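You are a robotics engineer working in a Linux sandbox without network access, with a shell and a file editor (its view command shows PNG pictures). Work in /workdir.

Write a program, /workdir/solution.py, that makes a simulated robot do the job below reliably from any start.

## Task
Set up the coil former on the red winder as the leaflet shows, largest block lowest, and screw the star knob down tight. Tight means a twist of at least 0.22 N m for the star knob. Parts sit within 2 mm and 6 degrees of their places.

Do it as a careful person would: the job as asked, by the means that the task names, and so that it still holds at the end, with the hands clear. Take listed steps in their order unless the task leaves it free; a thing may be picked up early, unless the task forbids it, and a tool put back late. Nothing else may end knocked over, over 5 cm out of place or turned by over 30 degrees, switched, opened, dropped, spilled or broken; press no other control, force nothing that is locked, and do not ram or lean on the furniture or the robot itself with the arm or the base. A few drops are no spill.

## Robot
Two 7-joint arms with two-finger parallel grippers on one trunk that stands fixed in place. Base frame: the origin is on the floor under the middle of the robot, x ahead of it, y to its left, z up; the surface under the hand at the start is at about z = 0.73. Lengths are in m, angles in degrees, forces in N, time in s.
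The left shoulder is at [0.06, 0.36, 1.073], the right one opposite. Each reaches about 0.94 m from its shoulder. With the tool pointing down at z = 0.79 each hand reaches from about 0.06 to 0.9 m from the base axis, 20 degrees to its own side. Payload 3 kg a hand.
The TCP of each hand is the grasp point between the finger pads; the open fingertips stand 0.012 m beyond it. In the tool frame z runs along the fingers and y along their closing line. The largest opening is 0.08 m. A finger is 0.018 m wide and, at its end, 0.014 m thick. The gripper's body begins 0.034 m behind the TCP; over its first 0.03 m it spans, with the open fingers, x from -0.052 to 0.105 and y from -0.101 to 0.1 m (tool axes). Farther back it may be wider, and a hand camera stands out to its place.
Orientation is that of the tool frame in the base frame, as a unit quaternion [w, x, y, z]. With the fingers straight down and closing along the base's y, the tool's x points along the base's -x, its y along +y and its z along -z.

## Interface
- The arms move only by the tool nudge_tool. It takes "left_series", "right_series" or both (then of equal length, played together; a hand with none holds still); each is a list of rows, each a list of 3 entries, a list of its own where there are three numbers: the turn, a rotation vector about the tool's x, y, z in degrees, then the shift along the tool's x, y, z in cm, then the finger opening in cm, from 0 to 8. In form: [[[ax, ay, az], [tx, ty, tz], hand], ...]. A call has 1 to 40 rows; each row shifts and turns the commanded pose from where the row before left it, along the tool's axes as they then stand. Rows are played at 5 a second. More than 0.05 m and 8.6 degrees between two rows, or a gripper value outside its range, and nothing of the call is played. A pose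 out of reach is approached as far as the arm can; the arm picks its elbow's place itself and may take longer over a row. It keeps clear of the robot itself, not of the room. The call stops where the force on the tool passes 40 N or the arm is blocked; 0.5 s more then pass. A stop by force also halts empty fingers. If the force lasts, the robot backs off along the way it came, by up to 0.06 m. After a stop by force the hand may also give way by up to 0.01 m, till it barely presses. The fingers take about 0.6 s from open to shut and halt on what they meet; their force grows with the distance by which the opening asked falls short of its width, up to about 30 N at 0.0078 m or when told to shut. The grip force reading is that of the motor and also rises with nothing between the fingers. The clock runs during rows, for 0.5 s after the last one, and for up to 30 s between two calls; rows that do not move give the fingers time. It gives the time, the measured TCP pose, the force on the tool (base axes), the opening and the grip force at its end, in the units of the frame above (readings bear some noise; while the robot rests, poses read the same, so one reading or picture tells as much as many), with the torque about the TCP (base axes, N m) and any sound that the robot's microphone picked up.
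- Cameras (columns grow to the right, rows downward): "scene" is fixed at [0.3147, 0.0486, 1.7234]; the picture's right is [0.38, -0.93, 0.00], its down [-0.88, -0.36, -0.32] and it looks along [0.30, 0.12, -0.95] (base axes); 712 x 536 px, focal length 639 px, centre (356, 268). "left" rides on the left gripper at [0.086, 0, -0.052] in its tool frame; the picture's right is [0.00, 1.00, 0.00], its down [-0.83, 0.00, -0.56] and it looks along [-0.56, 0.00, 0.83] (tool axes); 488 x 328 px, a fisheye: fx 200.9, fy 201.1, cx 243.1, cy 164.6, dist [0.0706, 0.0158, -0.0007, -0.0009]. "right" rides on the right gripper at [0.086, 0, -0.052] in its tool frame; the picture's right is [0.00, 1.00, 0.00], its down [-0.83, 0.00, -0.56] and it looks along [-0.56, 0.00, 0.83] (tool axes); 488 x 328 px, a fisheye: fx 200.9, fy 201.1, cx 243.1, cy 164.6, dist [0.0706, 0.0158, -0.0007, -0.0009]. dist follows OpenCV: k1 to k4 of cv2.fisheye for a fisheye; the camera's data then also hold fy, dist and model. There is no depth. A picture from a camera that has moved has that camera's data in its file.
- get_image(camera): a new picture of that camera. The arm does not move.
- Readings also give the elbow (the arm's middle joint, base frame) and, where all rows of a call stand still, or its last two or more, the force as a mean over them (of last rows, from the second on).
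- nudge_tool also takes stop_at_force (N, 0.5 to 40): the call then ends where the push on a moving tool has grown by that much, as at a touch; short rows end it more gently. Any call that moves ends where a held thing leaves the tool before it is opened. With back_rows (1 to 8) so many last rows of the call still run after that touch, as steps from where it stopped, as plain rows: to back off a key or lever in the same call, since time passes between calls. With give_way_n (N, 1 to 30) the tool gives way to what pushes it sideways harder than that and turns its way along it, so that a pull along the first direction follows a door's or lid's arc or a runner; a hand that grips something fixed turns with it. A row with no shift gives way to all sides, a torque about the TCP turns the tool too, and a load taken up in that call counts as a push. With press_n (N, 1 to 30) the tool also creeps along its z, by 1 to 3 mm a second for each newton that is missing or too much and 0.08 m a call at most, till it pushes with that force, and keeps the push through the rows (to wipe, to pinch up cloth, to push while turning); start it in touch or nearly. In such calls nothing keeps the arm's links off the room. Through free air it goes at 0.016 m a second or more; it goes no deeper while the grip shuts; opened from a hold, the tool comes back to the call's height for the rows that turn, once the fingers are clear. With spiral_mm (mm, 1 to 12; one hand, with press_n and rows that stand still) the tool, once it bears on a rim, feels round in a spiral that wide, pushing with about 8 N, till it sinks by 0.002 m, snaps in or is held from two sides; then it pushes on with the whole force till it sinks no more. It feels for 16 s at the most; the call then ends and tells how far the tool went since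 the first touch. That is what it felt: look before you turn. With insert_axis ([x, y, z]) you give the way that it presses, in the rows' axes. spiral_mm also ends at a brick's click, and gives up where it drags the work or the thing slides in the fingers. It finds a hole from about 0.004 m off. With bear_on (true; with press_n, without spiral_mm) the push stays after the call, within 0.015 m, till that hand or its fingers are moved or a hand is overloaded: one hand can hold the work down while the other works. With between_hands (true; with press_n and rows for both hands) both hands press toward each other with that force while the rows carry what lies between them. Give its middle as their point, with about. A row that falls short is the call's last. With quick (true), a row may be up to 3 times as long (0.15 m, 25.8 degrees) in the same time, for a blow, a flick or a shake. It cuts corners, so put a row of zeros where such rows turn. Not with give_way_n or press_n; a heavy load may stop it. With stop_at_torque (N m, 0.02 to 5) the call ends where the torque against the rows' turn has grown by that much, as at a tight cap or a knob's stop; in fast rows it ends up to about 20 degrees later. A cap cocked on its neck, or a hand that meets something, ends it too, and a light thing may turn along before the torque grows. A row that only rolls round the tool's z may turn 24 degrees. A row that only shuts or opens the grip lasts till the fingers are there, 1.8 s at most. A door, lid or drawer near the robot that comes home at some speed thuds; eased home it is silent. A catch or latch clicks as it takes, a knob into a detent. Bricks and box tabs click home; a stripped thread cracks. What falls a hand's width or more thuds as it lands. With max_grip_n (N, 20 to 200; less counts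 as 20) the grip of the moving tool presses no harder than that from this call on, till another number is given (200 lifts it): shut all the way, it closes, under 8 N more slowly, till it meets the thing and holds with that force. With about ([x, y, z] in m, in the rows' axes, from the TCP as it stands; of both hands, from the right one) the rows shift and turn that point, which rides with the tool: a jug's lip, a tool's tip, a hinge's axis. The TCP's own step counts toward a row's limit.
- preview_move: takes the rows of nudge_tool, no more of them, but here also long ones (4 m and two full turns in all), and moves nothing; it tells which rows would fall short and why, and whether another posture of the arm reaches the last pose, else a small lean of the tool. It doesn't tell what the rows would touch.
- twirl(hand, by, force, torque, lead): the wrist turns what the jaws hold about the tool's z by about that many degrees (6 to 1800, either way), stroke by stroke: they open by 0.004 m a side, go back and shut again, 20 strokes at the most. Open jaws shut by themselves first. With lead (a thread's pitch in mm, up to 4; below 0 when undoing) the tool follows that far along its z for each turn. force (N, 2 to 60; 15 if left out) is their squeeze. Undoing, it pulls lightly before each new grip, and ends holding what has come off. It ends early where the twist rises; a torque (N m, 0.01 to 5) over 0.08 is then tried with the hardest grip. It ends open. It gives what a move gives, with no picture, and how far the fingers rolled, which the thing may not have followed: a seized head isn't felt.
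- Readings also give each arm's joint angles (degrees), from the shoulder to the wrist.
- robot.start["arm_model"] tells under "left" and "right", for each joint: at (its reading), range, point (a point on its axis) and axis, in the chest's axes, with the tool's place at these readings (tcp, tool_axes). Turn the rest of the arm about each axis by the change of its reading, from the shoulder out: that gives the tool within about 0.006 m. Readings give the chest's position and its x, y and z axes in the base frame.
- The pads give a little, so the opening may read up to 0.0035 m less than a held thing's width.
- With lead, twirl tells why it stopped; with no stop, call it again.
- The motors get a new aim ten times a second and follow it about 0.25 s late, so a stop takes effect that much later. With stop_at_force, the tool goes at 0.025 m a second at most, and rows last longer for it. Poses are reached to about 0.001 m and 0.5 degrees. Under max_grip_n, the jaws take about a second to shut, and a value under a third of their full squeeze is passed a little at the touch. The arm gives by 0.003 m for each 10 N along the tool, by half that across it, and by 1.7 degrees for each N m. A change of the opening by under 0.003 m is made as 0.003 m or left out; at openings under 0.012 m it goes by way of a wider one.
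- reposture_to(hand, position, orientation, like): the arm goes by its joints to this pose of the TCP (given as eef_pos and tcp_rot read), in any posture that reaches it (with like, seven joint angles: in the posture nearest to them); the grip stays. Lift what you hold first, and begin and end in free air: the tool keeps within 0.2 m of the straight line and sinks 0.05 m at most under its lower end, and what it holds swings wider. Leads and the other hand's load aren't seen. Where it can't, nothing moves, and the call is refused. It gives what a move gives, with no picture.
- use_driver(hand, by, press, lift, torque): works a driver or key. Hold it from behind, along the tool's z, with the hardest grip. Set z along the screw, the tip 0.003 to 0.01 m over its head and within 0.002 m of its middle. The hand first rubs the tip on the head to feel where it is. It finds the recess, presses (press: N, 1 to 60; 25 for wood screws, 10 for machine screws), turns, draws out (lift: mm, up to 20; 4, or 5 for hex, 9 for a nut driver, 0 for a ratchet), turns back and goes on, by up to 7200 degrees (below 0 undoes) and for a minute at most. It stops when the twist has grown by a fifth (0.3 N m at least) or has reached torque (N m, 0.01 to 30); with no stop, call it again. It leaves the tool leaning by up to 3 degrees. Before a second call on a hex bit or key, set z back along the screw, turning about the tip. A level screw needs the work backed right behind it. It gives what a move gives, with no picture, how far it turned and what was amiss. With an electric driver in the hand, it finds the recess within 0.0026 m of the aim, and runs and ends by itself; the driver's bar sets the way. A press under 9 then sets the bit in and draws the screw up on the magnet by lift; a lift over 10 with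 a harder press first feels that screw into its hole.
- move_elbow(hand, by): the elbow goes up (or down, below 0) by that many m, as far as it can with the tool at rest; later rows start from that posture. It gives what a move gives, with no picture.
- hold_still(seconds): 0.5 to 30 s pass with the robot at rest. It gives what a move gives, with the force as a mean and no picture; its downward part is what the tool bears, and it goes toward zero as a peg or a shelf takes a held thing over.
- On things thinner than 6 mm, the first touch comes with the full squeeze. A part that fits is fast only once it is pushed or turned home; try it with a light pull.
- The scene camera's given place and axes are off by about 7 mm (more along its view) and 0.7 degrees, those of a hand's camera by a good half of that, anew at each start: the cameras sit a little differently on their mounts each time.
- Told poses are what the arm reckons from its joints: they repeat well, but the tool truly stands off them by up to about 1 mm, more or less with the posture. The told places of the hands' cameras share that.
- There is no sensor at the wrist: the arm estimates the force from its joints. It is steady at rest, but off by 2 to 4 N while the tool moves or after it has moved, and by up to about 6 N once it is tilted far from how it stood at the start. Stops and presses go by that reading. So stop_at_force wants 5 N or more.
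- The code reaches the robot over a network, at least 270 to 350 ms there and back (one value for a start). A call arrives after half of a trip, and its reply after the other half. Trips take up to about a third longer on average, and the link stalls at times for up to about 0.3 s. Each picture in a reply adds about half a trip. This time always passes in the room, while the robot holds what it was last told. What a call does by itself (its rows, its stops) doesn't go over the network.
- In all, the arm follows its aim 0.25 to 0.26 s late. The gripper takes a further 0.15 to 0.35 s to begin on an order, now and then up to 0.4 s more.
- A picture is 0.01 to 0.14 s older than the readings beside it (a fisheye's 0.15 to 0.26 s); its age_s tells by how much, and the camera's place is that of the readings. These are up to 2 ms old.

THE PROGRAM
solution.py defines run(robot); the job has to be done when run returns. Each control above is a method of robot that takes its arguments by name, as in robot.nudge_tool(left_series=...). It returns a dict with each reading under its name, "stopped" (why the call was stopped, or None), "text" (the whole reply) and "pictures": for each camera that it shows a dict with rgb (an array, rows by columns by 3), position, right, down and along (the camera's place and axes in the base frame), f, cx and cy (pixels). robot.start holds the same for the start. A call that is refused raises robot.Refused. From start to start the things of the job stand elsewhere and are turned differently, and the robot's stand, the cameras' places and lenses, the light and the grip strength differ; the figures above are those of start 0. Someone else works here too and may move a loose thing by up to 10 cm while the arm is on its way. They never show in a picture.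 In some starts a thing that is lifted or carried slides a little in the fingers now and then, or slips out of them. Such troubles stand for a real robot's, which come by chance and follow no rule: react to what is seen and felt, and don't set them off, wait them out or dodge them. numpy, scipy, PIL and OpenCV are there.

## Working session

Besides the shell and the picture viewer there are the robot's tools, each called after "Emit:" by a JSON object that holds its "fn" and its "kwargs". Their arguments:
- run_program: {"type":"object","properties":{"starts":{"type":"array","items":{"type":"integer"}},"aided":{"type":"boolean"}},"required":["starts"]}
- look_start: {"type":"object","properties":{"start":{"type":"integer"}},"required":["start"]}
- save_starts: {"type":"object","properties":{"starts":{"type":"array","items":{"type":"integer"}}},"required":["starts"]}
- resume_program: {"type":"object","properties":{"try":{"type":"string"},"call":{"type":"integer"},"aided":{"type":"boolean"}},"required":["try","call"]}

Start 0 reads:
time: 0.0
left_eef_pos: [0.5723, 0.3688, 1.0757]
left_tcp_rot: [0.0, 0.0, 1.0, 0.0]
left_contact_force: [0.0, 0.0, 0.0]
left_moment: [0.0, 0.0, 0.0]
left_width: 0.08
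left_gripper_force: 0.0
left_joint angles: [-0.9, -6.1, -0.1, 125.0, 0.0, 61.1, -0.9]
left_elbow: [0.108, 0.3608, 1.396]
right_eef_pos: [0.5791, -0.0981, 1.1426]
right_tcp_rot: [0.0, 0.0, 1.0, 0.0]
right_contact_force: [0.0, 0.0, 0.0]
right_moment: [0.0, 0.0, 0.0]
right_width: 0.08
right_gripper_force: 0.2
right_joint angles: [22.8, 3.6, 4.1, 103.5, -0.2, 72.9, 26.9]
right_elbow: [0.152, -0.3149, 1.3831]
chest position: [0.0002, 0.0, 1.0731]
chest axes: [[1.0, 0.0004, 0.0], [-0.0004, 1.0, 0.0], [0.0, 0.0, 1.0]]
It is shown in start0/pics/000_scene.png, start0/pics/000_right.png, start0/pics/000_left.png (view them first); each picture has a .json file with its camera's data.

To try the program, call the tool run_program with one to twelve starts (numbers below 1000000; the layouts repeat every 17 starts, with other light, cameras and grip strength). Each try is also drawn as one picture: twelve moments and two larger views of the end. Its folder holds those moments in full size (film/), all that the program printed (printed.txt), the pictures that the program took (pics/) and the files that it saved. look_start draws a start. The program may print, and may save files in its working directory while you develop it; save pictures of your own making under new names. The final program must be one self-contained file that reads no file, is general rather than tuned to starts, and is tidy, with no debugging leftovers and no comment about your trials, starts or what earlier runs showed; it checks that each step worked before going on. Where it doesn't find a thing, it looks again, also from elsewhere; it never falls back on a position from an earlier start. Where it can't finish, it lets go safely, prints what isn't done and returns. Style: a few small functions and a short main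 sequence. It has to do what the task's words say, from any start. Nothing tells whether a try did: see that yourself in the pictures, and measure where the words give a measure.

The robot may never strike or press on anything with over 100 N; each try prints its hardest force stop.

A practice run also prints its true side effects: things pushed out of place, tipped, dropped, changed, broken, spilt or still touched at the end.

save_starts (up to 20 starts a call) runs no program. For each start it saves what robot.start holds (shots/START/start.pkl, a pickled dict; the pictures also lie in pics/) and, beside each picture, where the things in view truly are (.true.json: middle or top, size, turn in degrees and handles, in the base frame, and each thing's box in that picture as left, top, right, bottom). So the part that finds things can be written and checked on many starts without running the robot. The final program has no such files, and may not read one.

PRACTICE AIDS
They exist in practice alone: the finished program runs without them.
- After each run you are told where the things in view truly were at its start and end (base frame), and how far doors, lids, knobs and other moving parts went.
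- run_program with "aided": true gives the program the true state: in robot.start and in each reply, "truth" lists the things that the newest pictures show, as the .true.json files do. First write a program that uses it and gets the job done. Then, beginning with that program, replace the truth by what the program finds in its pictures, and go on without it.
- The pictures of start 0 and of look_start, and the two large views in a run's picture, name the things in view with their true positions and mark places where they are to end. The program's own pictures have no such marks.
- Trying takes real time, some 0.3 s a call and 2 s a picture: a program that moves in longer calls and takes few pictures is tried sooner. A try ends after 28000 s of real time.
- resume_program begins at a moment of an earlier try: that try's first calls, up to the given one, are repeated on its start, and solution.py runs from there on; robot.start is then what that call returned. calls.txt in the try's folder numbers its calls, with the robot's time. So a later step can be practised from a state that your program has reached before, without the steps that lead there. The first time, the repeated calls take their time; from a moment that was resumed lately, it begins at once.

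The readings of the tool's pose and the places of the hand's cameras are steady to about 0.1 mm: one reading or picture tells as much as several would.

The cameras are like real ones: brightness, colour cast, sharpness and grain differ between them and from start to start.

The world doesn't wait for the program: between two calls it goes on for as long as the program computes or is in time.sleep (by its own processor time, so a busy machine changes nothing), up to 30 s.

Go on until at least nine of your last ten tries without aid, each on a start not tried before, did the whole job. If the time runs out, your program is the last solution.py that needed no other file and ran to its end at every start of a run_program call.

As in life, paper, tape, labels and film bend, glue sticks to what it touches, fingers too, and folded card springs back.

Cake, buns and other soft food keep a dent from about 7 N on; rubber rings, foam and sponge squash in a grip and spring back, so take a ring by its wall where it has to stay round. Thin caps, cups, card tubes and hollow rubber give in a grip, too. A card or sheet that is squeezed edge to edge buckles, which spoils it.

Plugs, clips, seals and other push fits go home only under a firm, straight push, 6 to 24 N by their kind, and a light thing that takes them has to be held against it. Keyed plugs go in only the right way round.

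```bash
cd /workdir; ls -laR . | head -50; cat start0/pics/*.json; nproc; python3 -V
```

```text
.:
total 16
drwxr-xr-x  4 agent agent 4096 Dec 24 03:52 .
drwxr-xr-x 22 root  root  4096 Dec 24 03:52 ..
drwxr-xr-x  2 agent agent 4096 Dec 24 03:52 pics
drwxr-xr-x  3 agent agent 4096 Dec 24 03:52 start0

./pics:
total 8
drwxr-xr-x 2 agent agent 4096 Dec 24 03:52 .
drwxr-xr-x 4 agent agent 4096 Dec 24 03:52 ..

./start0:
total 12
drwxr-xr-x 3 agent agent 4096 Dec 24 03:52 .
drwxr-xr-x 4 agent agent 4096 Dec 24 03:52 ..
drwxr-xr-x 2 agent agent 4096 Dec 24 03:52 pics

./start0/pics:
total 976
drwxr-xr-x 2 agent agent   4096 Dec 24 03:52 .
drwxr-xr-x 3 agent agent   4096 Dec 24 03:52 ..
-rw-r--r-- 1 agent agent    271 Jan  1  1970 000_left.json
-rw-r--r-- 1 agent agent 202818 Jan  1  1970 000_left.png
-rw-r--r-- 1 agent agent    273 Jan  1  1970 000_right.json
-rw-r--r-- 1 agent agent 212502 Jan  1  1970 000_right.png
-rw-r--r-- 1 agent agent    194 Jan  1  1970 000_scene.json
-rw-r--r-- 1 agent agent 559983 Jan  1  1970 000_scene.png
{"position": [0.486, 0.3692, 1.1271], "right": [0.0006, 1.0, 0.0005], "down": [0.8261, -0.0008, 0.5635], "along": [0.5635, 0.0001, -0.8261], "f": 200.9, "cx": 243.1, "cy": 164.6, "fy": 201.1, "dist": [0.0706, 0.0158, -0.0007, -0.0009], "model": "fisheye", "age_s": 0.241}{"position": [0.4929, -0.0977, 1.1942], "right": [0.0008, 1.0, 0.0009], "down": [0.8258, -0.0011, 0.5638], "along": [0.5638, 0.0003, -0.8258], "f": 200.9, "cx": 243.1, "cy": 164.6, "fy": 201.1, "dist": [0.0706, 0.0158, -0.0007, -0.0009], "model": "fisheye", "age_s": 0.211}{"position": [0.3147, 0.0486, 1.7234], "right": [0.3775, -0.926, 0.0], "down": [-0.8761, -0.3572, -0.3239], "along": [0.3, 0.1223, -0.9461], "f": 639.0, "cx": 356.0, "cy": 268.0, "age_s": 0.131}2
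Python 3.13.15
```

View /workdir/start0/pics/000_scene.png

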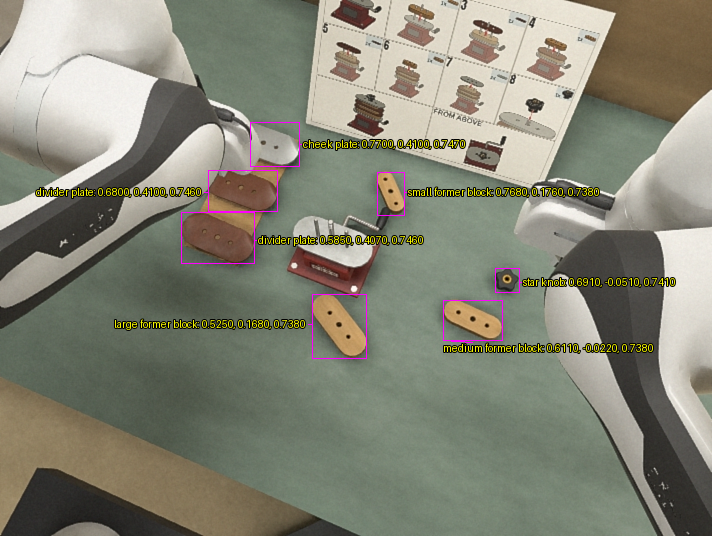

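View /workdir/start0/pics/000_right.png

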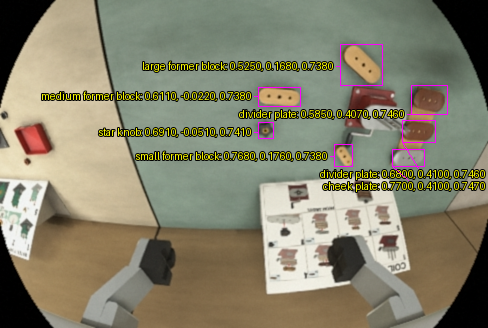

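View /workdir/start0/pics/000_left.png

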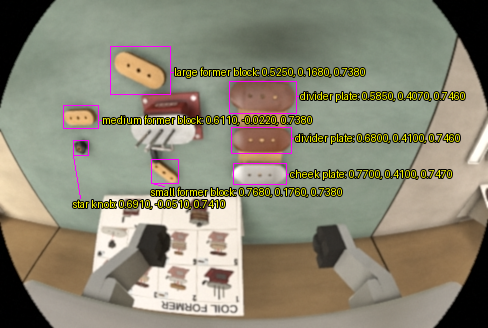

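Emit:
{"fn": "save_starts", "kwargs": {"starts": [0,1,2,3,4,5,6,7,8,9,10,11,12,13,14,15,16]}}

```text
shots/0: start.pkl, pics/000_scene.true.json, pics/000_right.true.json, pics/000_left.true.json
shots/1: start.pkl, pics/000_scene.true.json, pics/000_right.true.json, pics/000_left.true.json
shots/2: start.pkl, pics/000_scene.true.json, pics/000_right.true.json, pics/000_left.true.json
shots/3: start.pkl, pics/000_scene.true.json, pics/000_right.true.json, pics/000_left.true.json
shots/4: start.pkl, pics/000_scene.true.json, pics/000_right.true.json, pics/000_left.true.json
shots/5: start.pkl, pics/000_scene.true.json, pics/000_right.true.json, pics/000_left.true.json
shots/6: start.pkl, pics/000_scene.true.json, pics/000_right.true.json, pics/000_left.true.json
shots/7: start.pkl, pics/000_scene.true.json, pics/000_right.true.json, pics/000_left.true.json
shots/8: start.pkl, pics/000_scene.true.json, pics/000_right.true.json, pics/000_left.true.json
shots/9: start.pkl, pics/000_scene.true.json, pics/000_right.true.json, pics/000_left.true.json
shots/10: start.pkl, pics/000_scene.true.json, pics/000_right.true.json, pics/000_left.true.json
shots/11: start.pkl, pics/000_scene.true.json, pics/000_right.true.json, pics/000_left.true.json
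shots/12: start.pkl, pics/000_scene.true.json, pics/000_right.true.json, pics/000_left.true.json
shots/13: start.pkl, pics/000_scene.true.json, pics/000_right.true.json, pics/000_left.true.json
shots/14: start.pkl, pics/000_scene.true.json, pics/000_right.true.json, pics/000_left.true.json
shots/15: start.pkl, pics/000_scene.true.json, pics/000_right.true.json, pics/000_left.true.json
shots/16: start.pkl, pics/000_scene.true.json, pics/000_right.true.json, pics/000_left.true.json
```

```bash
cd /workdir; ls shots/0 shots/0/pics; cat shots/0/pics/000_scene.true.json; echo; python3 -c "
import pickle
d=pickle.load(open('shots/0/start.pkl','rb'))
for k,v in d.items():
    if k=='pictures':
        for c,p in v.items(): print(c,{a:(b.shape if hasattr(b,'shape') else b) for a,b in p.items()})
    else: print(k,repr(v))
"; pip list 2>/dev/null; free -g
```

```text
shots/0:
pics
start.pkl

shots/0/pics:
000_left.json
000_left.png
000_left.true.json
000_right.json
000_right.png
000_right.true.json
000_scene.json
000_scene.png
000_scene.true.json
{"time_s": 0.0, "things": [{"name": "large former block", "centre": [0.525, 0.168, 0.738], "size": [0.112, 0.044, 0.016], "yaw": 59.0, "tilt": 0, "foot_top_z": [0.73, 0.746], "box": [312, 294, 366, 358]}, {"name": "divider plate", "centre": [0.585, 0.407, 0.746], "size": [0.128, 0.058, 0.004], "yaw": -93.0, "tilt": 0, "foot_top_z": [0.744, 0.748], "box": [181, 212, 254, 263]}, {"name": "medium former block", "centre": [0.611, -0.022, 0.738], "size": [0.094, 0.036, 0.016], "yaw": 86.0, "tilt": 0, "foot_top_z": [0.73, 0.746], "box": [443, 300, 502, 340]}, {"name": "divider plate", "centre": [0.68, 0.41, 0.746], "size": [0.128, 0.058, 0.004], "yaw": -90.0, "tilt": 0, "foot_top_z": [0.744, 0.748], "box": [208, 170, 277, 211]}, {"name": "small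 former block", "centre": [0.768, 0.176, 0.738], "size": [0.076, 0.028, 0.016], "yaw": 43.0, "tilt": 0, "foot_top_z": [0.73, 0.746], "box": [377, 172, 404, 215]}, {"name": "cheek plate", "centre": [0.77, 0.41, 0.747], "size": [0.128, 0.058, 0.006], "yaw": -90.0, "tilt": 0, "foot_top_z": [0.744, 0.75], "box": [250, 122, 299, 166]}, {"name": "star knob", "centre": [0.691, -0.051, 0.741], "size": [0.037, 0.035, 0.023], "yaw": 172.0, "tilt": 0, "foot_top_z": [0.73, 0.753], "box": [495, 268, 519, 292]}]}
stopped None
text 'time: 0.0\nleft_eef_pos: [0.5723, 0.3688, 1.0757]\nleft_tcp_rot: [0.0, 0.0, 1.0, 0.0]\nleft_contact_force: [0.0, 0.0, 0.0]\nleft_moment: [0.0, 0.0, 0.0]\nleft_width: 0.08\nleft_gripper_force: 0.0\nleft_joint angles: [-0.9, -6.1, -0.1, 125.0, 0.0, 61.1, -0.9]\nleft_elbow: [0.108, 0.3608, 1.396]\nright_eef_pos: [0.5791, -0.0981, 1.1426]\nright_tcp_rot: [0.0, 0.0, 1.0, 0.0]\nright_contact_force: [0.0, 0.0, 0.0]\nright_moment: [0.0, 0.0, 0.0]\nright_width: 0.08\nright_gripper_force: 0.2\nright_joint angles: [22.8, 3.6, 4.1, 103.5, -0.2, 72.9, 26.9]\nright_elbow: [0.152, -0.3149, 1.3831]\nchest position: [0.0002, 0.0, 1.0731]\nchest axes: [[1.0, 0.0004, 0.0], [-0.0004, 1.0, 0.0], [0.0, 0.0, 1.0]]'
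time 0.0
left_eef_pos [0.5723, 0.3688, 1.0757]
left_tcp_rot [0.0, 0.0, 1.0, 0.0]
left_contact_force [0.0, 0.0, 0.0]
left_moment [0.0, 0.0, 0.0]
left_width 0.08
left_gripper_force 0.0
left_joint angles [-0.9, -6.1, -0.1, 125.0, 0.0, 61.1, -0.9]
left_elbow [0.108, 0.3608, 1.396]
right_eef_pos [0.5791, -0.0981, 1.1426]
right_tcp_rot [0.0, 0.0, 1.0, 0.0]
right_contact_force [0.0, 0.0, 0.0]
right_moment [0.0, 0.0, 0.0]
right_width 0.08
right_gripper_force 0.2
right_joint angles [22.8, 3.6, 4.1, 103.5, -0.2, 72.9, 26.9]
right_elbow [0.152, -0.3149, 1.3831]
chest position [0.0002, 0.0, 1.0731]
chest axes [[1.0, 0.0004, 0.0], [-0.0004, 1.0, 0.0], [0.0, 0.0, 1.0]]
scene {'position': (3,), 'right': (3,), 'down': (3,), 'along': (3,), 'f': 639.0, 'cx': 356.0, 'cy': 268.0, 'age_s': 0.131, 'rgb': (536, 712, 3)}
right {'position': (3,), 'right': (3,), 'down': (3,), 'along': (3,), 'f': 200.9, 'cx': 243.1, 'cy': 164.6, 'fy': 201.1, 'dist': (4,), 'model': 'fisheye', 'age_s': 0.211, 'rgb': (328, 488, 3)}
left {'position': (3,), 'right': (3,), 'down': (3,), 'along': (3,), 'f': 200.9, 'cx': 243.1, 'cy': 164.6, 'fy': 201.1, 'dist': (4,), 'model': 'fisheye', 'age_s': 0.241, 'rgb': (328, 488, 3)}
arm_model {'left': {'at': [-0.9, -6.13, -0.06, 125.03, -0.02, 61.08, -0.93], 'range': [[-164.0, 164.0], [-99.0, 99.0], [-164.0, 164.0], [6.0, 174.0], [-164.0, 164.0], [-33.0, 179.0], [-209.0, 119.0]], 'point': [[0.06, 0.36, 0.0], [0.06, 0.36, 0.0], [0.0262, 0.3595, 0.3142], [0.1083, 0.3608, 0.323], [0.4843, 0.3671, 0.2097], [0.4843, 0.3671, 0.2097], [0.5723, 0.3686, 0.1027]], 'axis': [[0.0, 0.0, -1.0], [-0.0157, 0.9999, 0.0], [0.1068, 0.0017, -0.9943], [-0.0168, 0.9999, -0.0001], [-0.8754, -0.0146, 0.4833], [-0.0166, 0.9999, 0.0001], [-0.0004, -0.0001, 1.0]], 'slides': [False, False, False, False, False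, False, False], 'tcp': [0.5723, 0.3686, 0.0027], 'tool_axes': [[-1.0, -0.0004, -0.0004], [-0.0004, 1.0, 0.0001], [0.0004, 0.0001, -1.0]]}, 'right': {'at': [22.78, 3.56, 4.07, 103.51, -0.24, 72.9, 26.9], 'range': [[-164.0, 164.0], [-99.0, 99.0], [-164.0, 164.0], [6.0, 174.0], [-164.0, 164.0], [-33.0, 179.0], [-209.0, 119.0]], 'point': [[0.06, -0.36, 0.0], [0.06, -0.36, 0.0], [0.0781, -0.3524, 0.3154], [0.1515, -0.3152, 0.3103], [0.5006, -0.1384, 0.2765], [0.5006, -0.1384, 0.2765], [0.5792, -0.0985, 0.1696]], 'axis': [[0.0, 0.0, 1.0], [-0.3872, 0.922, 0.0], [0.0572, 0.024, 0.9981], [-0.4515, 0.8923, 0.0044], [0.8525, 0.4328, -0.2933], [-0.4526, 0.8917, 0.0004], [0.0005, 0.0007, -1.0]], 'slides': [False, False, False, False, False, False, False], 'tcp': [0.5792, -0.0984, 0.0696], 'tool_axes': [[-1.0, -0.0001, -0.0005], [-0.0001, 1.0, 0.0007], [0.0005, 0.0007, -1.0]]}}
               total        used        free      shared  buff/cache   available
Mem:               3           0           3           0           0           3
Swap:              0           0           0
```

View /workdir/shots/0/pics/000_scene.png

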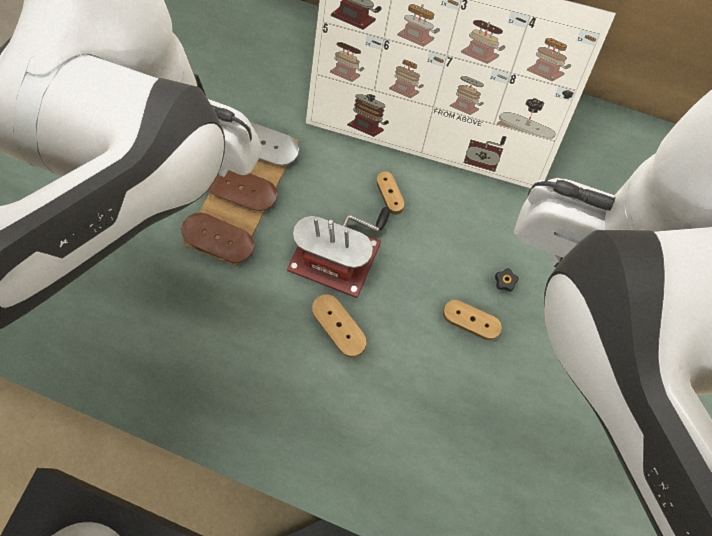

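```bash
cd /workdir; mkdir -p dev; cat > dev/mont.py <<'E'
import sys,cv2,numpy as np
def mont(files,out,cols=3,scale=1.0):
    ims=[cv2.imread(f) if isinstance(f,str) else f for f in files]
    ims=[cv2.resize(i,None,fx=scale,fy=scale,interpolation=cv2.INTER_CUBIC if scale>1 else cv2.INTER_AREA) for i in ims]
    h=max(i.shape[0] for i in ims);w=max(i.shape[1] for i in ims)
    rows=(len(ims)+cols-1)//cols
    M=np.zeros((rows*h,cols*w,3),np.uint8)
    for k,i in enumerate(ims):
        M[k//cols*h:k//cols*h+i.shape[0],k%cols*w:k%cols*w+i.shape[1]]=i
    cv2.imwrite(out,M)
if __name__=='__main__':
    mont(sys.argv[4:],sys.argv[1],int(sys.argv[2]),float(sys.argv[3]))
E
python3 dev/mont.py dev/m1.png 3 0.9 shots/{1,2,3,4,5,6}/pics/000_scene.png
python3 dev/mont.py dev/m2.png 3 0.9 shots/{7,8,9,10,11,12}/pics/000_scene.png
python3 dev/mont.py dev/m3.png 2 1 shots/{13,14,15,16}/pics/000_scene.png
python3 -c "
import json,pickle
for s in range(17):
    d=pickle.load(open(f'shots/{s}/start.pkl','rb'))
    print(s,d['left_eef_pos'],d['right_eef_pos'],d['chest position'],d['pictures']['scene']['position'],d['pictures']['scene']['f'],d['pictures']['left']['f'])
    seen=set()
    for c in ['scene','left','right']:
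        for t in json.load(open(f'shots/{s}/pics/000_{c}.true.json'))['things']:
            k=(t['name'],tuple(t['centre']))
            if k in seen: continue
            seen.add(k); print('   ',c,t['name'],t['centre'],t['size'],t['yaw'],t['foot_top_z'])
"; python3 -c "import cv2,scipy,numpy;print(cv2.__version__,scipy.__version__,numpy.__version__)"
```

```text
0 [0.5723, 0.3688, 1.0757] [0.5791, -0.0981, 1.1426] [0.0002, 0.0, 1.0731] [0.3147 0.0486 1.7234] 639.0 200.9
    scene large former block [0.525, 0.168, 0.738] [0.112, 0.044, 0.016] 59.0 [0.73, 0.746]
    scene divider plate [0.585, 0.407, 0.746] [0.128, 0.058, 0.004] -93.0 [0.744, 0.748]
    scene medium former block [0.611, -0.022, 0.738] [0.094, 0.036, 0.016] 86.0 [0.73, 0.746]
    scene divider plate [0.68, 0.41, 0.746] [0.128, 0.058, 0.004] -90.0 [0.744, 0.748]
    scene small former block [0.768, 0.176, 0.738] [0.076, 0.028, 0.016] 43.0 [0.73, 0.746]
    scene cheek plate [0.77, 0.41, 0.747] [0.128, 0.058, 0.006] -90.0 [0.744, 0.75]
    scene star knob [0.691, -0.051, 0.741] [0.037, 0.035, 0.023] 172.0 [0.73, 0.753]
1 [0.4465, 0.3058, 1.0714] [0.6003, -0.0645, 1.1232] [-0.0, 0.0001, 1.0731] [0.0148 0.9538 2.2202] 736.3 200.9
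    scene large former block [0.754, 0.227, 0.738] [0.112, 0.044, 0.016] 101.0 [0.73, 0.746]
    scene divider plate [0.59, 0.41, 0.746] [0.128, 0.058, 0.004] -90.0 [0.744, 0.748]
    scene medium former block [0.748, 0.022, 0.738] [0.094, 0.036, 0.016] -100.0 [0.73, 0.746]
    scene divider plate [0.685, 0.414, 0.746] [0.128, 0.058, 0.004] -86.0 [0.744, 0.748]
    scene small former block [0.559, 0.235, 0.738] [0.076, 0.028, 0.016] 103.0 [0.73, 0.746]
    scene cheek plate [0.764, 0.419, 0.747] [0.128, 0.058, 0.006] -91.0 [0.744, 0.75]
    scene star knob [0.58, 0.14, 0.741] [0.037, 0.035, 0.023] -30.0 [0.73, 0.753]
2 [0.5384, 0.1579, 1.0876] [0.5941, -0.2561, 1.1228] [0.0001, -0.0001, 1.0731] [0.3621 0.7171 1.4361] 630.0 200.9
    scene large former block [0.781, -0.113, 0.738] [0.112, 0.044, 0.016] 81.0 [0.73, 0.746]
    scene divider plate [0.64, 0.26, 0.746] [0.128, 0.058, 0.004] -90.0 [0.744, 0.748]
    scene medium former block [0.764, 0.009, 0.738] [0.094, 0.036, 0.016] 85.0 [0.73, 0.746]
    scene divider plate [0.722, 0.259, 0.746] [0.128, 0.058, 0.004] -90.0 [0.744, 0.748]
    scene small former block [0.467, -0.158, 0.738] [0.076, 0.028, 0.016] 142.0 [0.73, 0.746]
    scene cheek plate [0.82, 0.26, 0.747] [0.128, 0.058, 0.006] -90.0 [0.744, 0.75]
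    scene star knob [0.616, 0.005, 0.741] [0.037, 0.035, 0.023] 31.0 [0.73, 0.753]
3 [0.5761, 0.3831, 1.0921] [0.5868, -0.0764, 1.1329] [-0.0, 0.0, 1.073] [0.0819 0.724  1.3721] 638.2 200.9
    scene large former block [0.63, 0.104, 0.738] [0.112, 0.044, 0.016] -8.0 [0.73, 0.746]
    scene divider plate [0.69, 0.41, 0.746] [0.128, 0.058, 0.004] -90.0 [0.744, 0.748]
    scene medium former block [0.861, 0.101, 0.738] [0.094, 0.036, 0.016] 24.0 [0.73, 0.746]
    scene divider plate [0.785, 0.407, 0.746] [0.128, 0.058, 0.004] -91.0 [0.744, 0.748]
    scene small former block [0.529, -0.01, 0.738] [0.076, 0.028, 0.016] -64.0 [0.73, 0.746]
    scene cheek plate [0.874, 0.411, 0.747] [0.128, 0.058, 0.006] -93.0 [0.744, 0.75]
    scene star knob [0.622, 0.196, 0.741] [0.037, 0.035, 0.023] 120.0 [0.73, 0.753]
4 [0.5012, 0.2488, 1.0729] [0.5026, -0.1892, 1.1074] [-0.0001, 0.0002, 1.0731] [0.5217 0.7866 1.5235] 586.6 200.9
    scene large former block [0.564, 0.251, 0.738] [0.112, 0.044, 0.016] 38.0 [0.73, 0.746]
    scene divider plate [0.64, 0.41, 0.746] [0.128, 0.058, 0.004] -90.0 [0.744, 0.748]
    scene medium former block [0.66, 0.06, 0.738] [0.094, 0.036, 0.016] 14.0 [0.73, 0.746]
    scene divider plate [0.721, 0.416, 0.746] [0.128, 0.058, 0.004] -89.0 [0.744, 0.748]
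    scene small former block [0.756, -0.136, 0.738] [0.076, 0.028, 0.016] 70.0 [0.73, 0.746]
    scene cheek plate [0.82, 0.418, 0.747] [0.128, 0.058, 0.006] -76.0 [0.744, 0.75]
    scene star knob [0.794, 0.084, 0.741] [0.037, 0.035, 0.023] -160.0 [0.73, 0.753]
5 [0.5115, 0.1782, 1.0779] [0.5722, -0.301, 1.0843] [-0.0, -0.0, 1.0731] [0.077  1.2253 1.9645] 736.3 200.9
    scene large former block [0.674, -0.056, 0.738] [0.112, 0.044, 0.016] -107.0 [0.73, 0.746]
    scene divider plate [0.59, 0.31, 0.746] [0.128, 0.058, 0.004] -90.0 [0.744, 0.748]
    scene medium former block [0.502, 0.076, 0.738] [0.094, 0.036, 0.016] 2.0 [0.73, 0.746]
    scene divider plate [0.686, 0.312, 0.746] [0.128, 0.058, 0.004] -88.0 [0.744, 0.748]
    scene small former block [0.657, -0.21, 0.738] [0.076, 0.028, 0.016] 116.0 [0.73, 0.746]
    scene cheek plate [0.77, 0.31, 0.747] [0.128, 0.058, 0.006] -90.0 [0.744, 0.75]
    scene star knob [0.747, 0.083, 0.742] [0.037, 0.035, 0.023] -72.0 [0.73, 0.753]
6 [0.5474, 0.2574, 1.1418] [0.6129, -0.2068, 1.1278] [-0.0001, 0.0001, 1.073] [-0.007   1.3536  1.7074] 736.3 200.9
    scene large former block [0.735, -0.005, 0.738] [0.112, 0.044, 0.016] 108.0 [0.73, 0.746]
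    scene divider plate [0.59, 0.21, 0.746] [0.128, 0.058, 0.004] -90.0 [0.744, 0.748]
    scene medium former block [0.46, 0.07, 0.738] [0.094, 0.036, 0.016] 42.0 [0.73, 0.746]
    scene divider plate [0.68, 0.21, 0.746] [0.128, 0.058, 0.004] -90.0 [0.744, 0.748]
    scene small former block [0.543, -0.136, 0.738] [0.076, 0.028, 0.016] 32.0 [0.73, 0.746]
    scene cheek plate [0.771, 0.217, 0.747] [0.128, 0.058, 0.006] -91.0 [0.744, 0.75]
    scene star knob [0.755, 0.111, 0.741] [0.037, 0.035, 0.023] 108.0 [0.73, 0.753]
7 [0.4327, 0.331, 1.034] [0.5774, -0.1773, 1.1017] [-0.0, -0.0, 1.0729] [0.4438 0.8384 1.4635] 605.8 200.9
    scene large former block [0.779, 0.272, 0.738] [0.112, 0.044, 0.016] -171.0 [0.73, 0.746]
    scene divider plate [0.59, 0.46, 0.746] [0.128, 0.058, 0.004] -90.0 [0.744, 0.748]
    scene medium former block [0.677, 0.134, 0.738] [0.094, 0.036, 0.016] 39.0 [0.73, 0.746]
    scene divider plate [0.68, 0.46, 0.746] [0.128, 0.058, 0.004] -90.0 [0.744, 0.748]
    scene small former block [0.774, 0.022, 0.738] [0.076, 0.028, 0.016] -65.0 [0.73, 0.746]
    scene cheek plate [0.764, 0.469, 0.747] [0.128, 0.058, 0.006] -90.0 [0.744, 0.75]
    scene star knob [0.646, 0.024, 0.741] [0.037, 0.035, 0.023] -68.0 [0.73, 0.753]
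8 [0.5211, 0.372, 1.0548] [0.4078, -0.0474, 1.0557] [-0.0001, 0.0, 1.0729] [0.6713 0.9001 1.4798] 620.8 200.9
    scene large former block [0.586, 0.342, 0.738] [0.112, 0.044, 0.016] 33.0 [0.73, 0.746]
    scene divider plate [0.69, 0.46, 0.746] [0.128, 0.058, 0.004] -90.0 [0.744, 0.748]
    scene medium former block [0.648, -0.014, 0.738] [0.094, 0.036, 0.016] 15.0 [0.73, 0.746]
    scene divider plate [0.78, 0.453, 0.746] [0.128, 0.058, 0.004] -86.0 [0.744, 0.748]
    scene small former block [0.673, 0.111, 0.738] [0.076, 0.028, 0.016] -142.0 [0.73, 0.746]
    scene cheek plate [0.877, 0.468, 0.747] [0.128, 0.058, 0.006] -89.0 [0.744, 0.75]
    scene star knob [0.569, 0.231, 0.741] [0.037, 0.035, 0.023] -166.0 [0.73, 0.753]
9 [0.5239, 0.2295, 1.1184] [0.5725, -0.2285, 1.054] [0.0, 0.0, 1.073] [0.4419 0.7899 1.3881] 638.7 200.9
    scene large former block [0.611, -0.209, 0.738] [0.112, 0.044, 0.016] -77.0 [0.73, 0.746]
    scene divider plate [0.59, 0.31, 0.746] [0.128, 0.058, 0.004] -90.0 [0.744, 0.748]
    scene medium former block [0.746, 0.057, 0.738] [0.094, 0.036, 0.016] 113.0 [0.73, 0.746]
    scene divider plate [0.689, 0.316, 0.746] [0.128, 0.058, 0.004] -91.0 [0.744, 0.748]
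    scene small former block [0.688, -0.061, 0.738] [0.076, 0.028, 0.016] 126.0 [0.73, 0.746]
    scene cheek plate [0.77, 0.31, 0.747] [0.128, 0.058, 0.006] -90.0 [0.744, 0.75]
    scene star knob [0.477, 0.01, 0.741] [0.037, 0.035, 0.023] -178.0 [0.73, 0.753]
10 [0.5892, 0.2321, 1.0821] [0.5096, -0.2066, 1.1029] [0.0001, -0.0001, 1.0729] [0.1647 1.4602 1.7255] 736.3 200.9
    scene large former block [0.607, -0.15, 0.738] [0.112, 0.044, 0.016] 144.0 [0.73, 0.746]
    scene divider plate [0.695, 0.414, 0.746] [0.128, 0.058, 0.004] -96.0 [0.744, 0.748]
    scene medium former block [0.771, -0.015, 0.738] [0.094, 0.036, 0.016] 68.0 [0.73, 0.746]
    scene divider plate [0.778, 0.416, 0.746] [0.128, 0.058, 0.004] -92.0 [0.744, 0.748]
    scene small former block [0.726, 0.085, 0.738] [0.076, 0.028, 0.016] -142.0 [0.73, 0.746]
    scene cheek plate [0.865, 0.405, 0.747] [0.128, 0.058, 0.006] -92.0 [0.744, 0.75]
    scene star knob [0.665, -0.043, 0.741] [0.037, 0.035, 0.023] -73.0 [0.73, 0.753]
11 [0.5902, 0.2783, 1.0909] [0.6532, -0.2123, 1.0944] [-0.0001, -0.0001, 1.073] [0.4392 0.0158 1.7896] 629.8 200.9
    scene large former block [0.662, -0.031, 0.738] [0.112, 0.044, 0.016] -7.0 [0.73, 0.746]
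    scene divider plate [0.64, 0.31, 0.746] [0.128, 0.058, 0.004] -90.0 [0.744, 0.748]
    scene medium former block [0.544, 0.234, 0.738] [0.094, 0.036, 0.016] -62.0 [0.73, 0.746]
    scene divider plate [0.733, 0.314, 0.746] [0.128, 0.058, 0.004] -91.0 [0.744, 0.748]
    scene small former block [0.762, -0.159, 0.738] [0.076, 0.028, 0.016] -1.0 [0.73, 0.746]
    scene cheek plate [0.821, 0.309, 0.747] [0.128, 0.058, 0.006] -85.0 [0.744, 0.75]
    scene star knob [0.799, 0.101, 0.741] [0.037, 0.035, 0.023] -92.0 [0.73, 0.753]
12 [0.5177, 0.3381, 1.0664] [0.4902, -0.1657, 1.0342] [0.0, 0.0002, 1.073] [0.4361 0.8495 1.3642] 632.6 200.9
    scene large former block [0.806, 0.085, 0.738] [0.112, 0.044, 0.016] -165.0 [0.73, 0.746]
    scene divider plate [0.643, 0.369, 0.746] [0.128, 0.058, 0.004] -89.0 [0.744, 0.748]
    scene medium former block [0.586, 0.049, 0.738] [0.094, 0.036, 0.016] -51.0 [0.73, 0.746]
    scene divider plate [0.722, 0.362, 0.746] [0.128, 0.058, 0.004] -86.0 [0.744, 0.748]
    scene small former block [0.538, -0.143, 0.738] [0.076, 0.028, 0.016] 37.0 [0.73, 0.746]
    scene cheek plate [0.813, 0.36, 0.747] [0.128, 0.058, 0.006] -87.0 [0.744, 0.75]
    scene star knob [0.581, 0.153, 0.741] [0.037, 0.035, 0.023] -149.0 [0.73, 0.753]
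13 [0.5248, 0.1037, 1.039] [0.6033, -0.3209, 1.0944] [-0.0, 0.0002, 1.073] [0.1117 0.7814 1.7859] 736.3 200.9
    scene large former block [0.495, -0.282, 0.738] [0.112, 0.044, 0.016] -56.0 [0.73, 0.746]
    scene divider plate [0.638, 0.26, 0.746] [0.128, 0.058, 0.004] -92.0 [0.744, 0.748]
    scene medium former block [0.683, -0.034, 0.738] [0.094, 0.036, 0.016] -152.0 [0.73, 0.746]
    scene divider plate [0.723, 0.261, 0.746] [0.128, 0.058, 0.004] -91.0 [0.744, 0.748]
    scene small former block [0.634, -0.175, 0.738] [0.076, 0.028, 0.016] -6.0 [0.73, 0.746]
    scene cheek plate [0.821, 0.256, 0.747] [0.128, 0.058, 0.006] -86.0 [0.744, 0.75]
    scene star knob [0.589, -0.039, 0.741] [0.037, 0.035, 0.023] 61.0 [0.73, 0.753]
14 [0.4992, 0.2194, 1.0969] [0.6725, -0.173, 1.0916] [0.0001, -0.0, 1.0731] [0.4427 0.8052 1.4654] 575.4 200.9
    scene large former block [0.773, 0.211, 0.738] [0.112, 0.044, 0.016] 22.0 [0.73, 0.746]
    scene divider plate [0.59, 0.368, 0.746] [0.128, 0.058, 0.004] -89.0 [0.744, 0.748]
    scene medium former block [0.713, -0.027, 0.738] [0.094, 0.036, 0.016] 133.0 [0.73, 0.746]
    scene divider plate [0.688, 0.367, 0.746] [0.128, 0.058, 0.004] -86.0 [0.744, 0.748]
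    scene small former block [0.442, -0.09, 0.738] [0.076, 0.028, 0.016] 116.0 [0.73, 0.746]
    scene cheek plate [0.772, 0.362, 0.747] [0.128, 0.058, 0.006] -89.0 [0.744, 0.75]
    scene star knob [0.62, 0.009, 0.741] [0.037, 0.035, 0.023] -129.0 [0.73, 0.753]
15 [0.4821, 0.3072, 1.0612] [0.5522, -0.2026, 1.0578] [-0.0001, -0.0, 1.0731] [0.2693 1.0916 1.6568] 736.3 200.9
    scene large former block [0.599, 0.049, 0.738] [0.112, 0.044, 0.016] -83.0 [0.73, 0.746]
    scene divider plate [0.594, 0.365, 0.746] [0.128, 0.058, 0.004] -89.0 [0.744, 0.748]
    scene medium former block [0.451, 0.19, 0.738] [0.094, 0.036, 0.016] -11.0 [0.73, 0.746]
    scene divider plate [0.691, 0.364, 0.746] [0.128, 0.058, 0.004] -92.0 [0.744, 0.748]
    scene small former block [0.812, -0.099, 0.738] [0.076, 0.028, 0.016] 178.0 [0.73, 0.746]
    scene cheek plate [0.775, 0.367, 0.747] [0.128, 0.058, 0.006] -93.0 [0.744, 0.75]
    scene star knob [0.701, -0.021, 0.741] [0.037, 0.035, 0.023] 0.0 [0.73, 0.753]
16 [0.5569, 0.2147, 1.0344] [0.5875, -0.2872, 1.1086] [0.0001, -0.0001, 1.073] [-0.1853  0.7986  1.5397] 736.3 200.9
    scene large former block [0.759, 0.099, 0.738] [0.112, 0.044, 0.016] 6.0 [0.73, 0.746]
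    scene divider plate [0.59, 0.31, 0.746] [0.128, 0.058, 0.004] -90.0 [0.744, 0.748]
    scene medium former block [0.599, -0.264, 0.738] [0.094, 0.036, 0.016] -90.0 [0.73, 0.746]
    scene divider plate [0.689, 0.301, 0.746] [0.128, 0.058, 0.004] -87.0 [0.744, 0.748]
    scene small former block [0.511, -0.074, 0.738] [0.076, 0.028, 0.016] 125.0 [0.73, 0.746]
    scene cheek plate [0.77, 0.31, 0.747] [0.128, 0.058, 0.006] -90.0 [0.744, 0.75]
    scene star knob [0.705, -0.078, 0.741] [0.037, 0.035, 0.023] -173.0 [0.73, 0.753]
4.12.0 1.16.1 2.3.5
```

View /workdir/dev/m1.png

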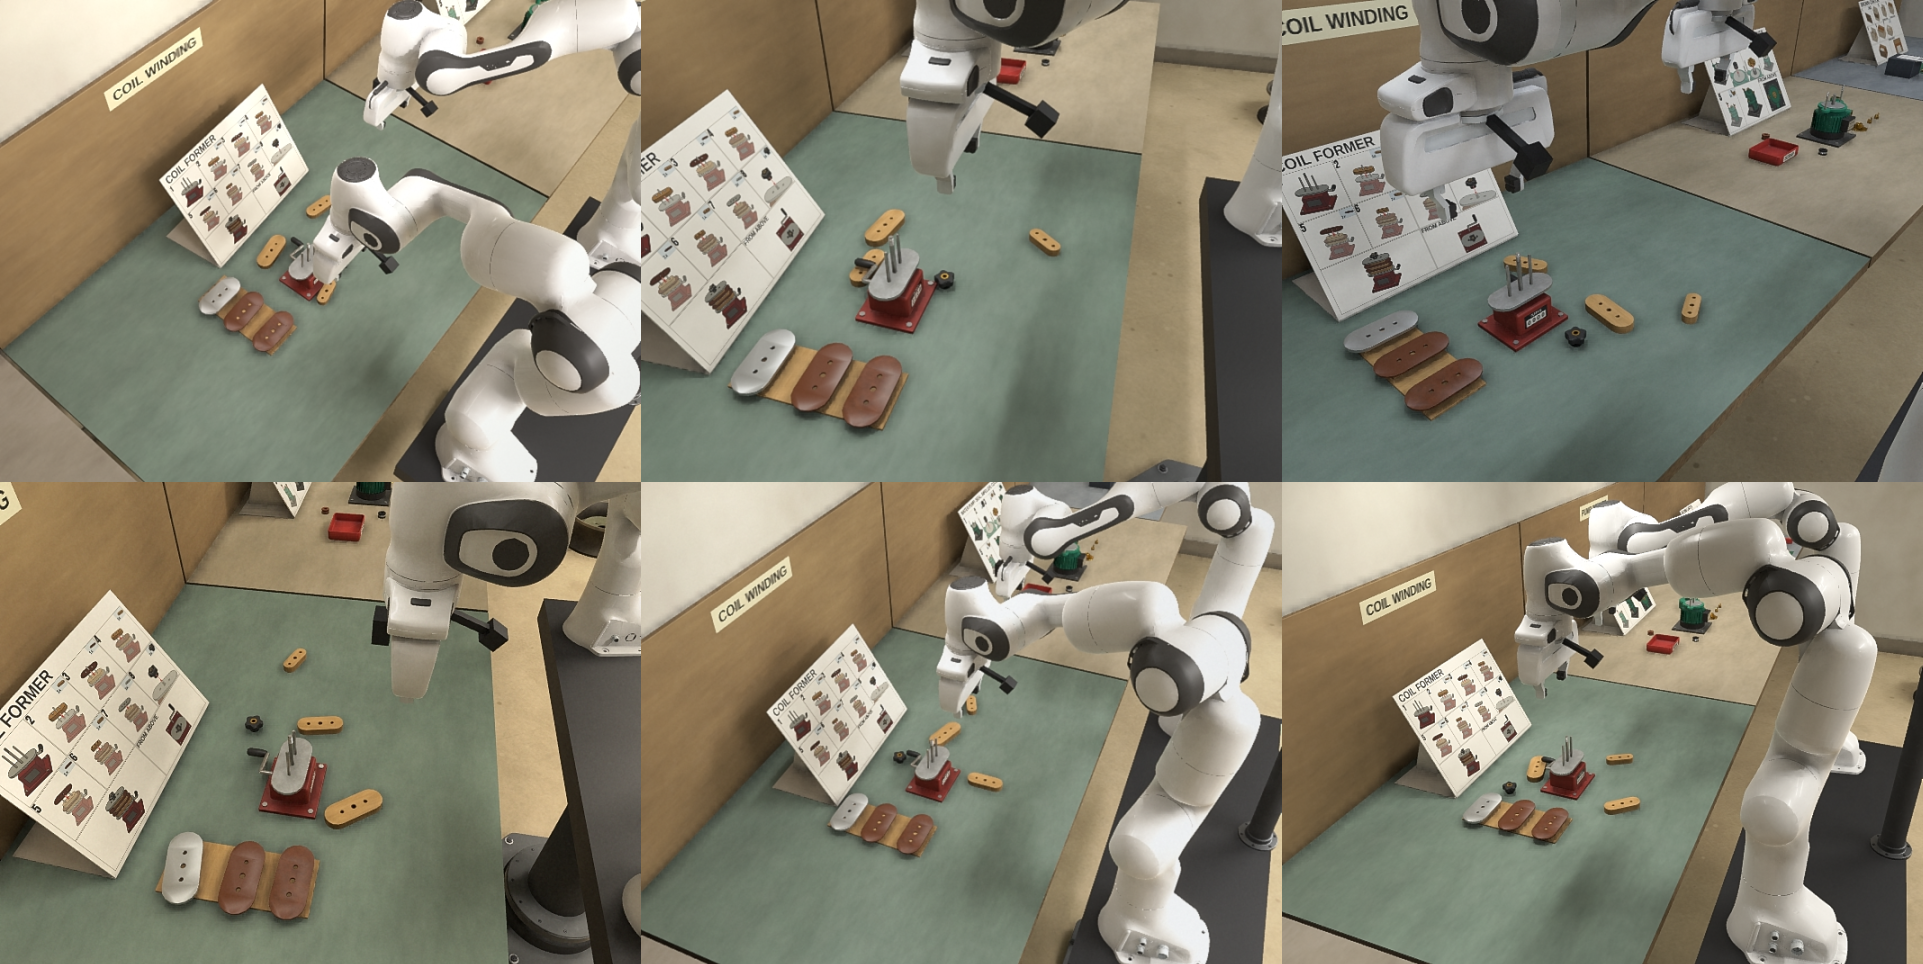

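View /workdir/dev/m2.png

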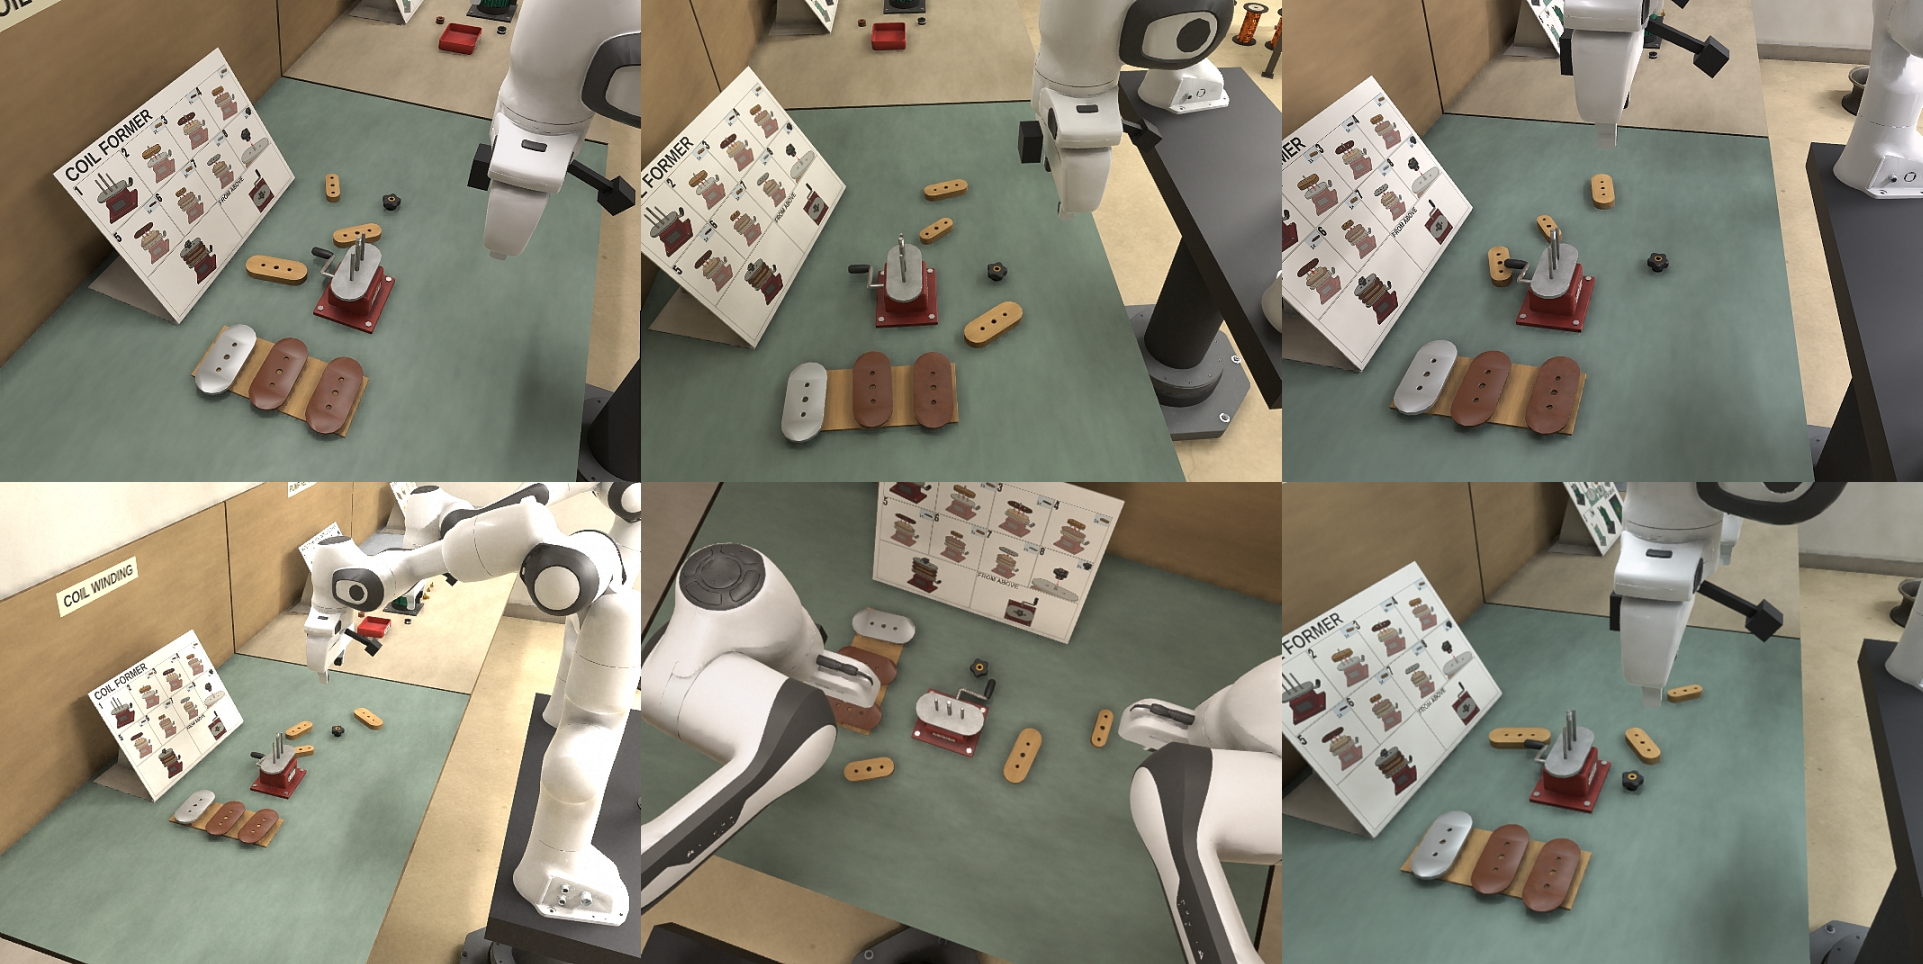

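View /workdir/dev/m3.png

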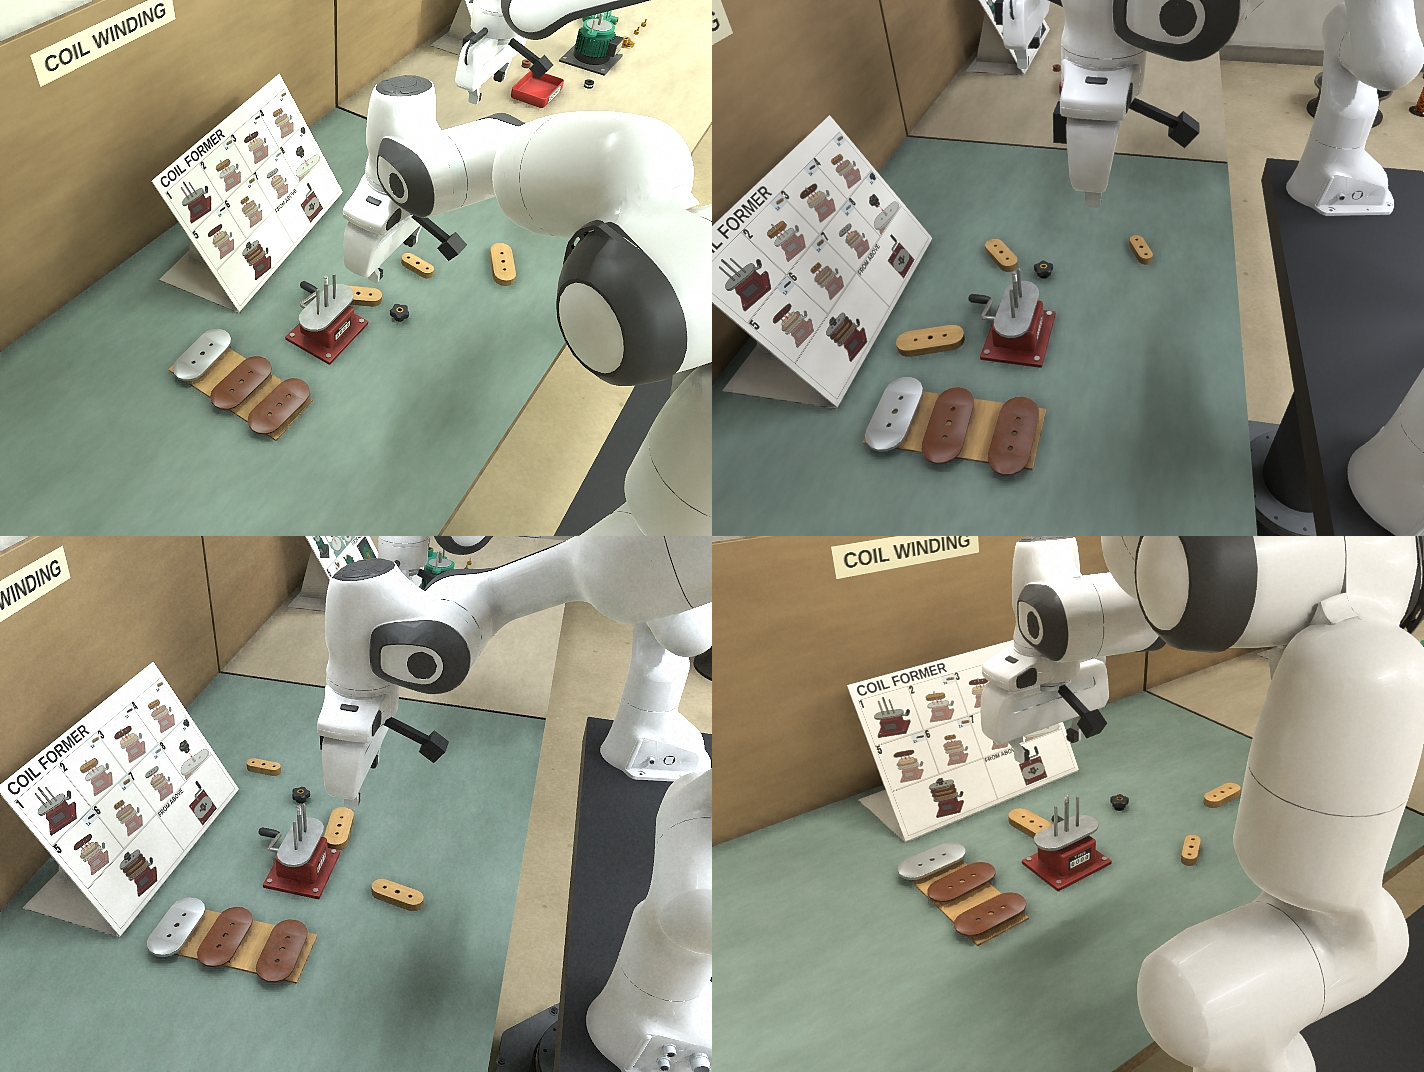

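```bash
cd /workdir; python3 -c "
import cv2,sys
sys.path.insert(0,'dev')
from mont import mont
a=cv2.imread('shots/0/pics/000_scene.png')[0:200,295:625]
b=cv2.imread('shots/3/pics/000_scene.png')[140:340,0:330]
c=cv2.imread('shots/3/pics/000_scene.png')[270:470,60:390]
d=cv2.imread('shots/8/pics/000_scene.png')[220:420,150:480]
mont([a,b,c,d],'dev/m1.png',2,2.8)
"
python3 dev/mont.py dev/m2.png 3 1.2 shots/{1,2,3,4,5,6}/pics/000_left.png
```

```text
(no output)
```

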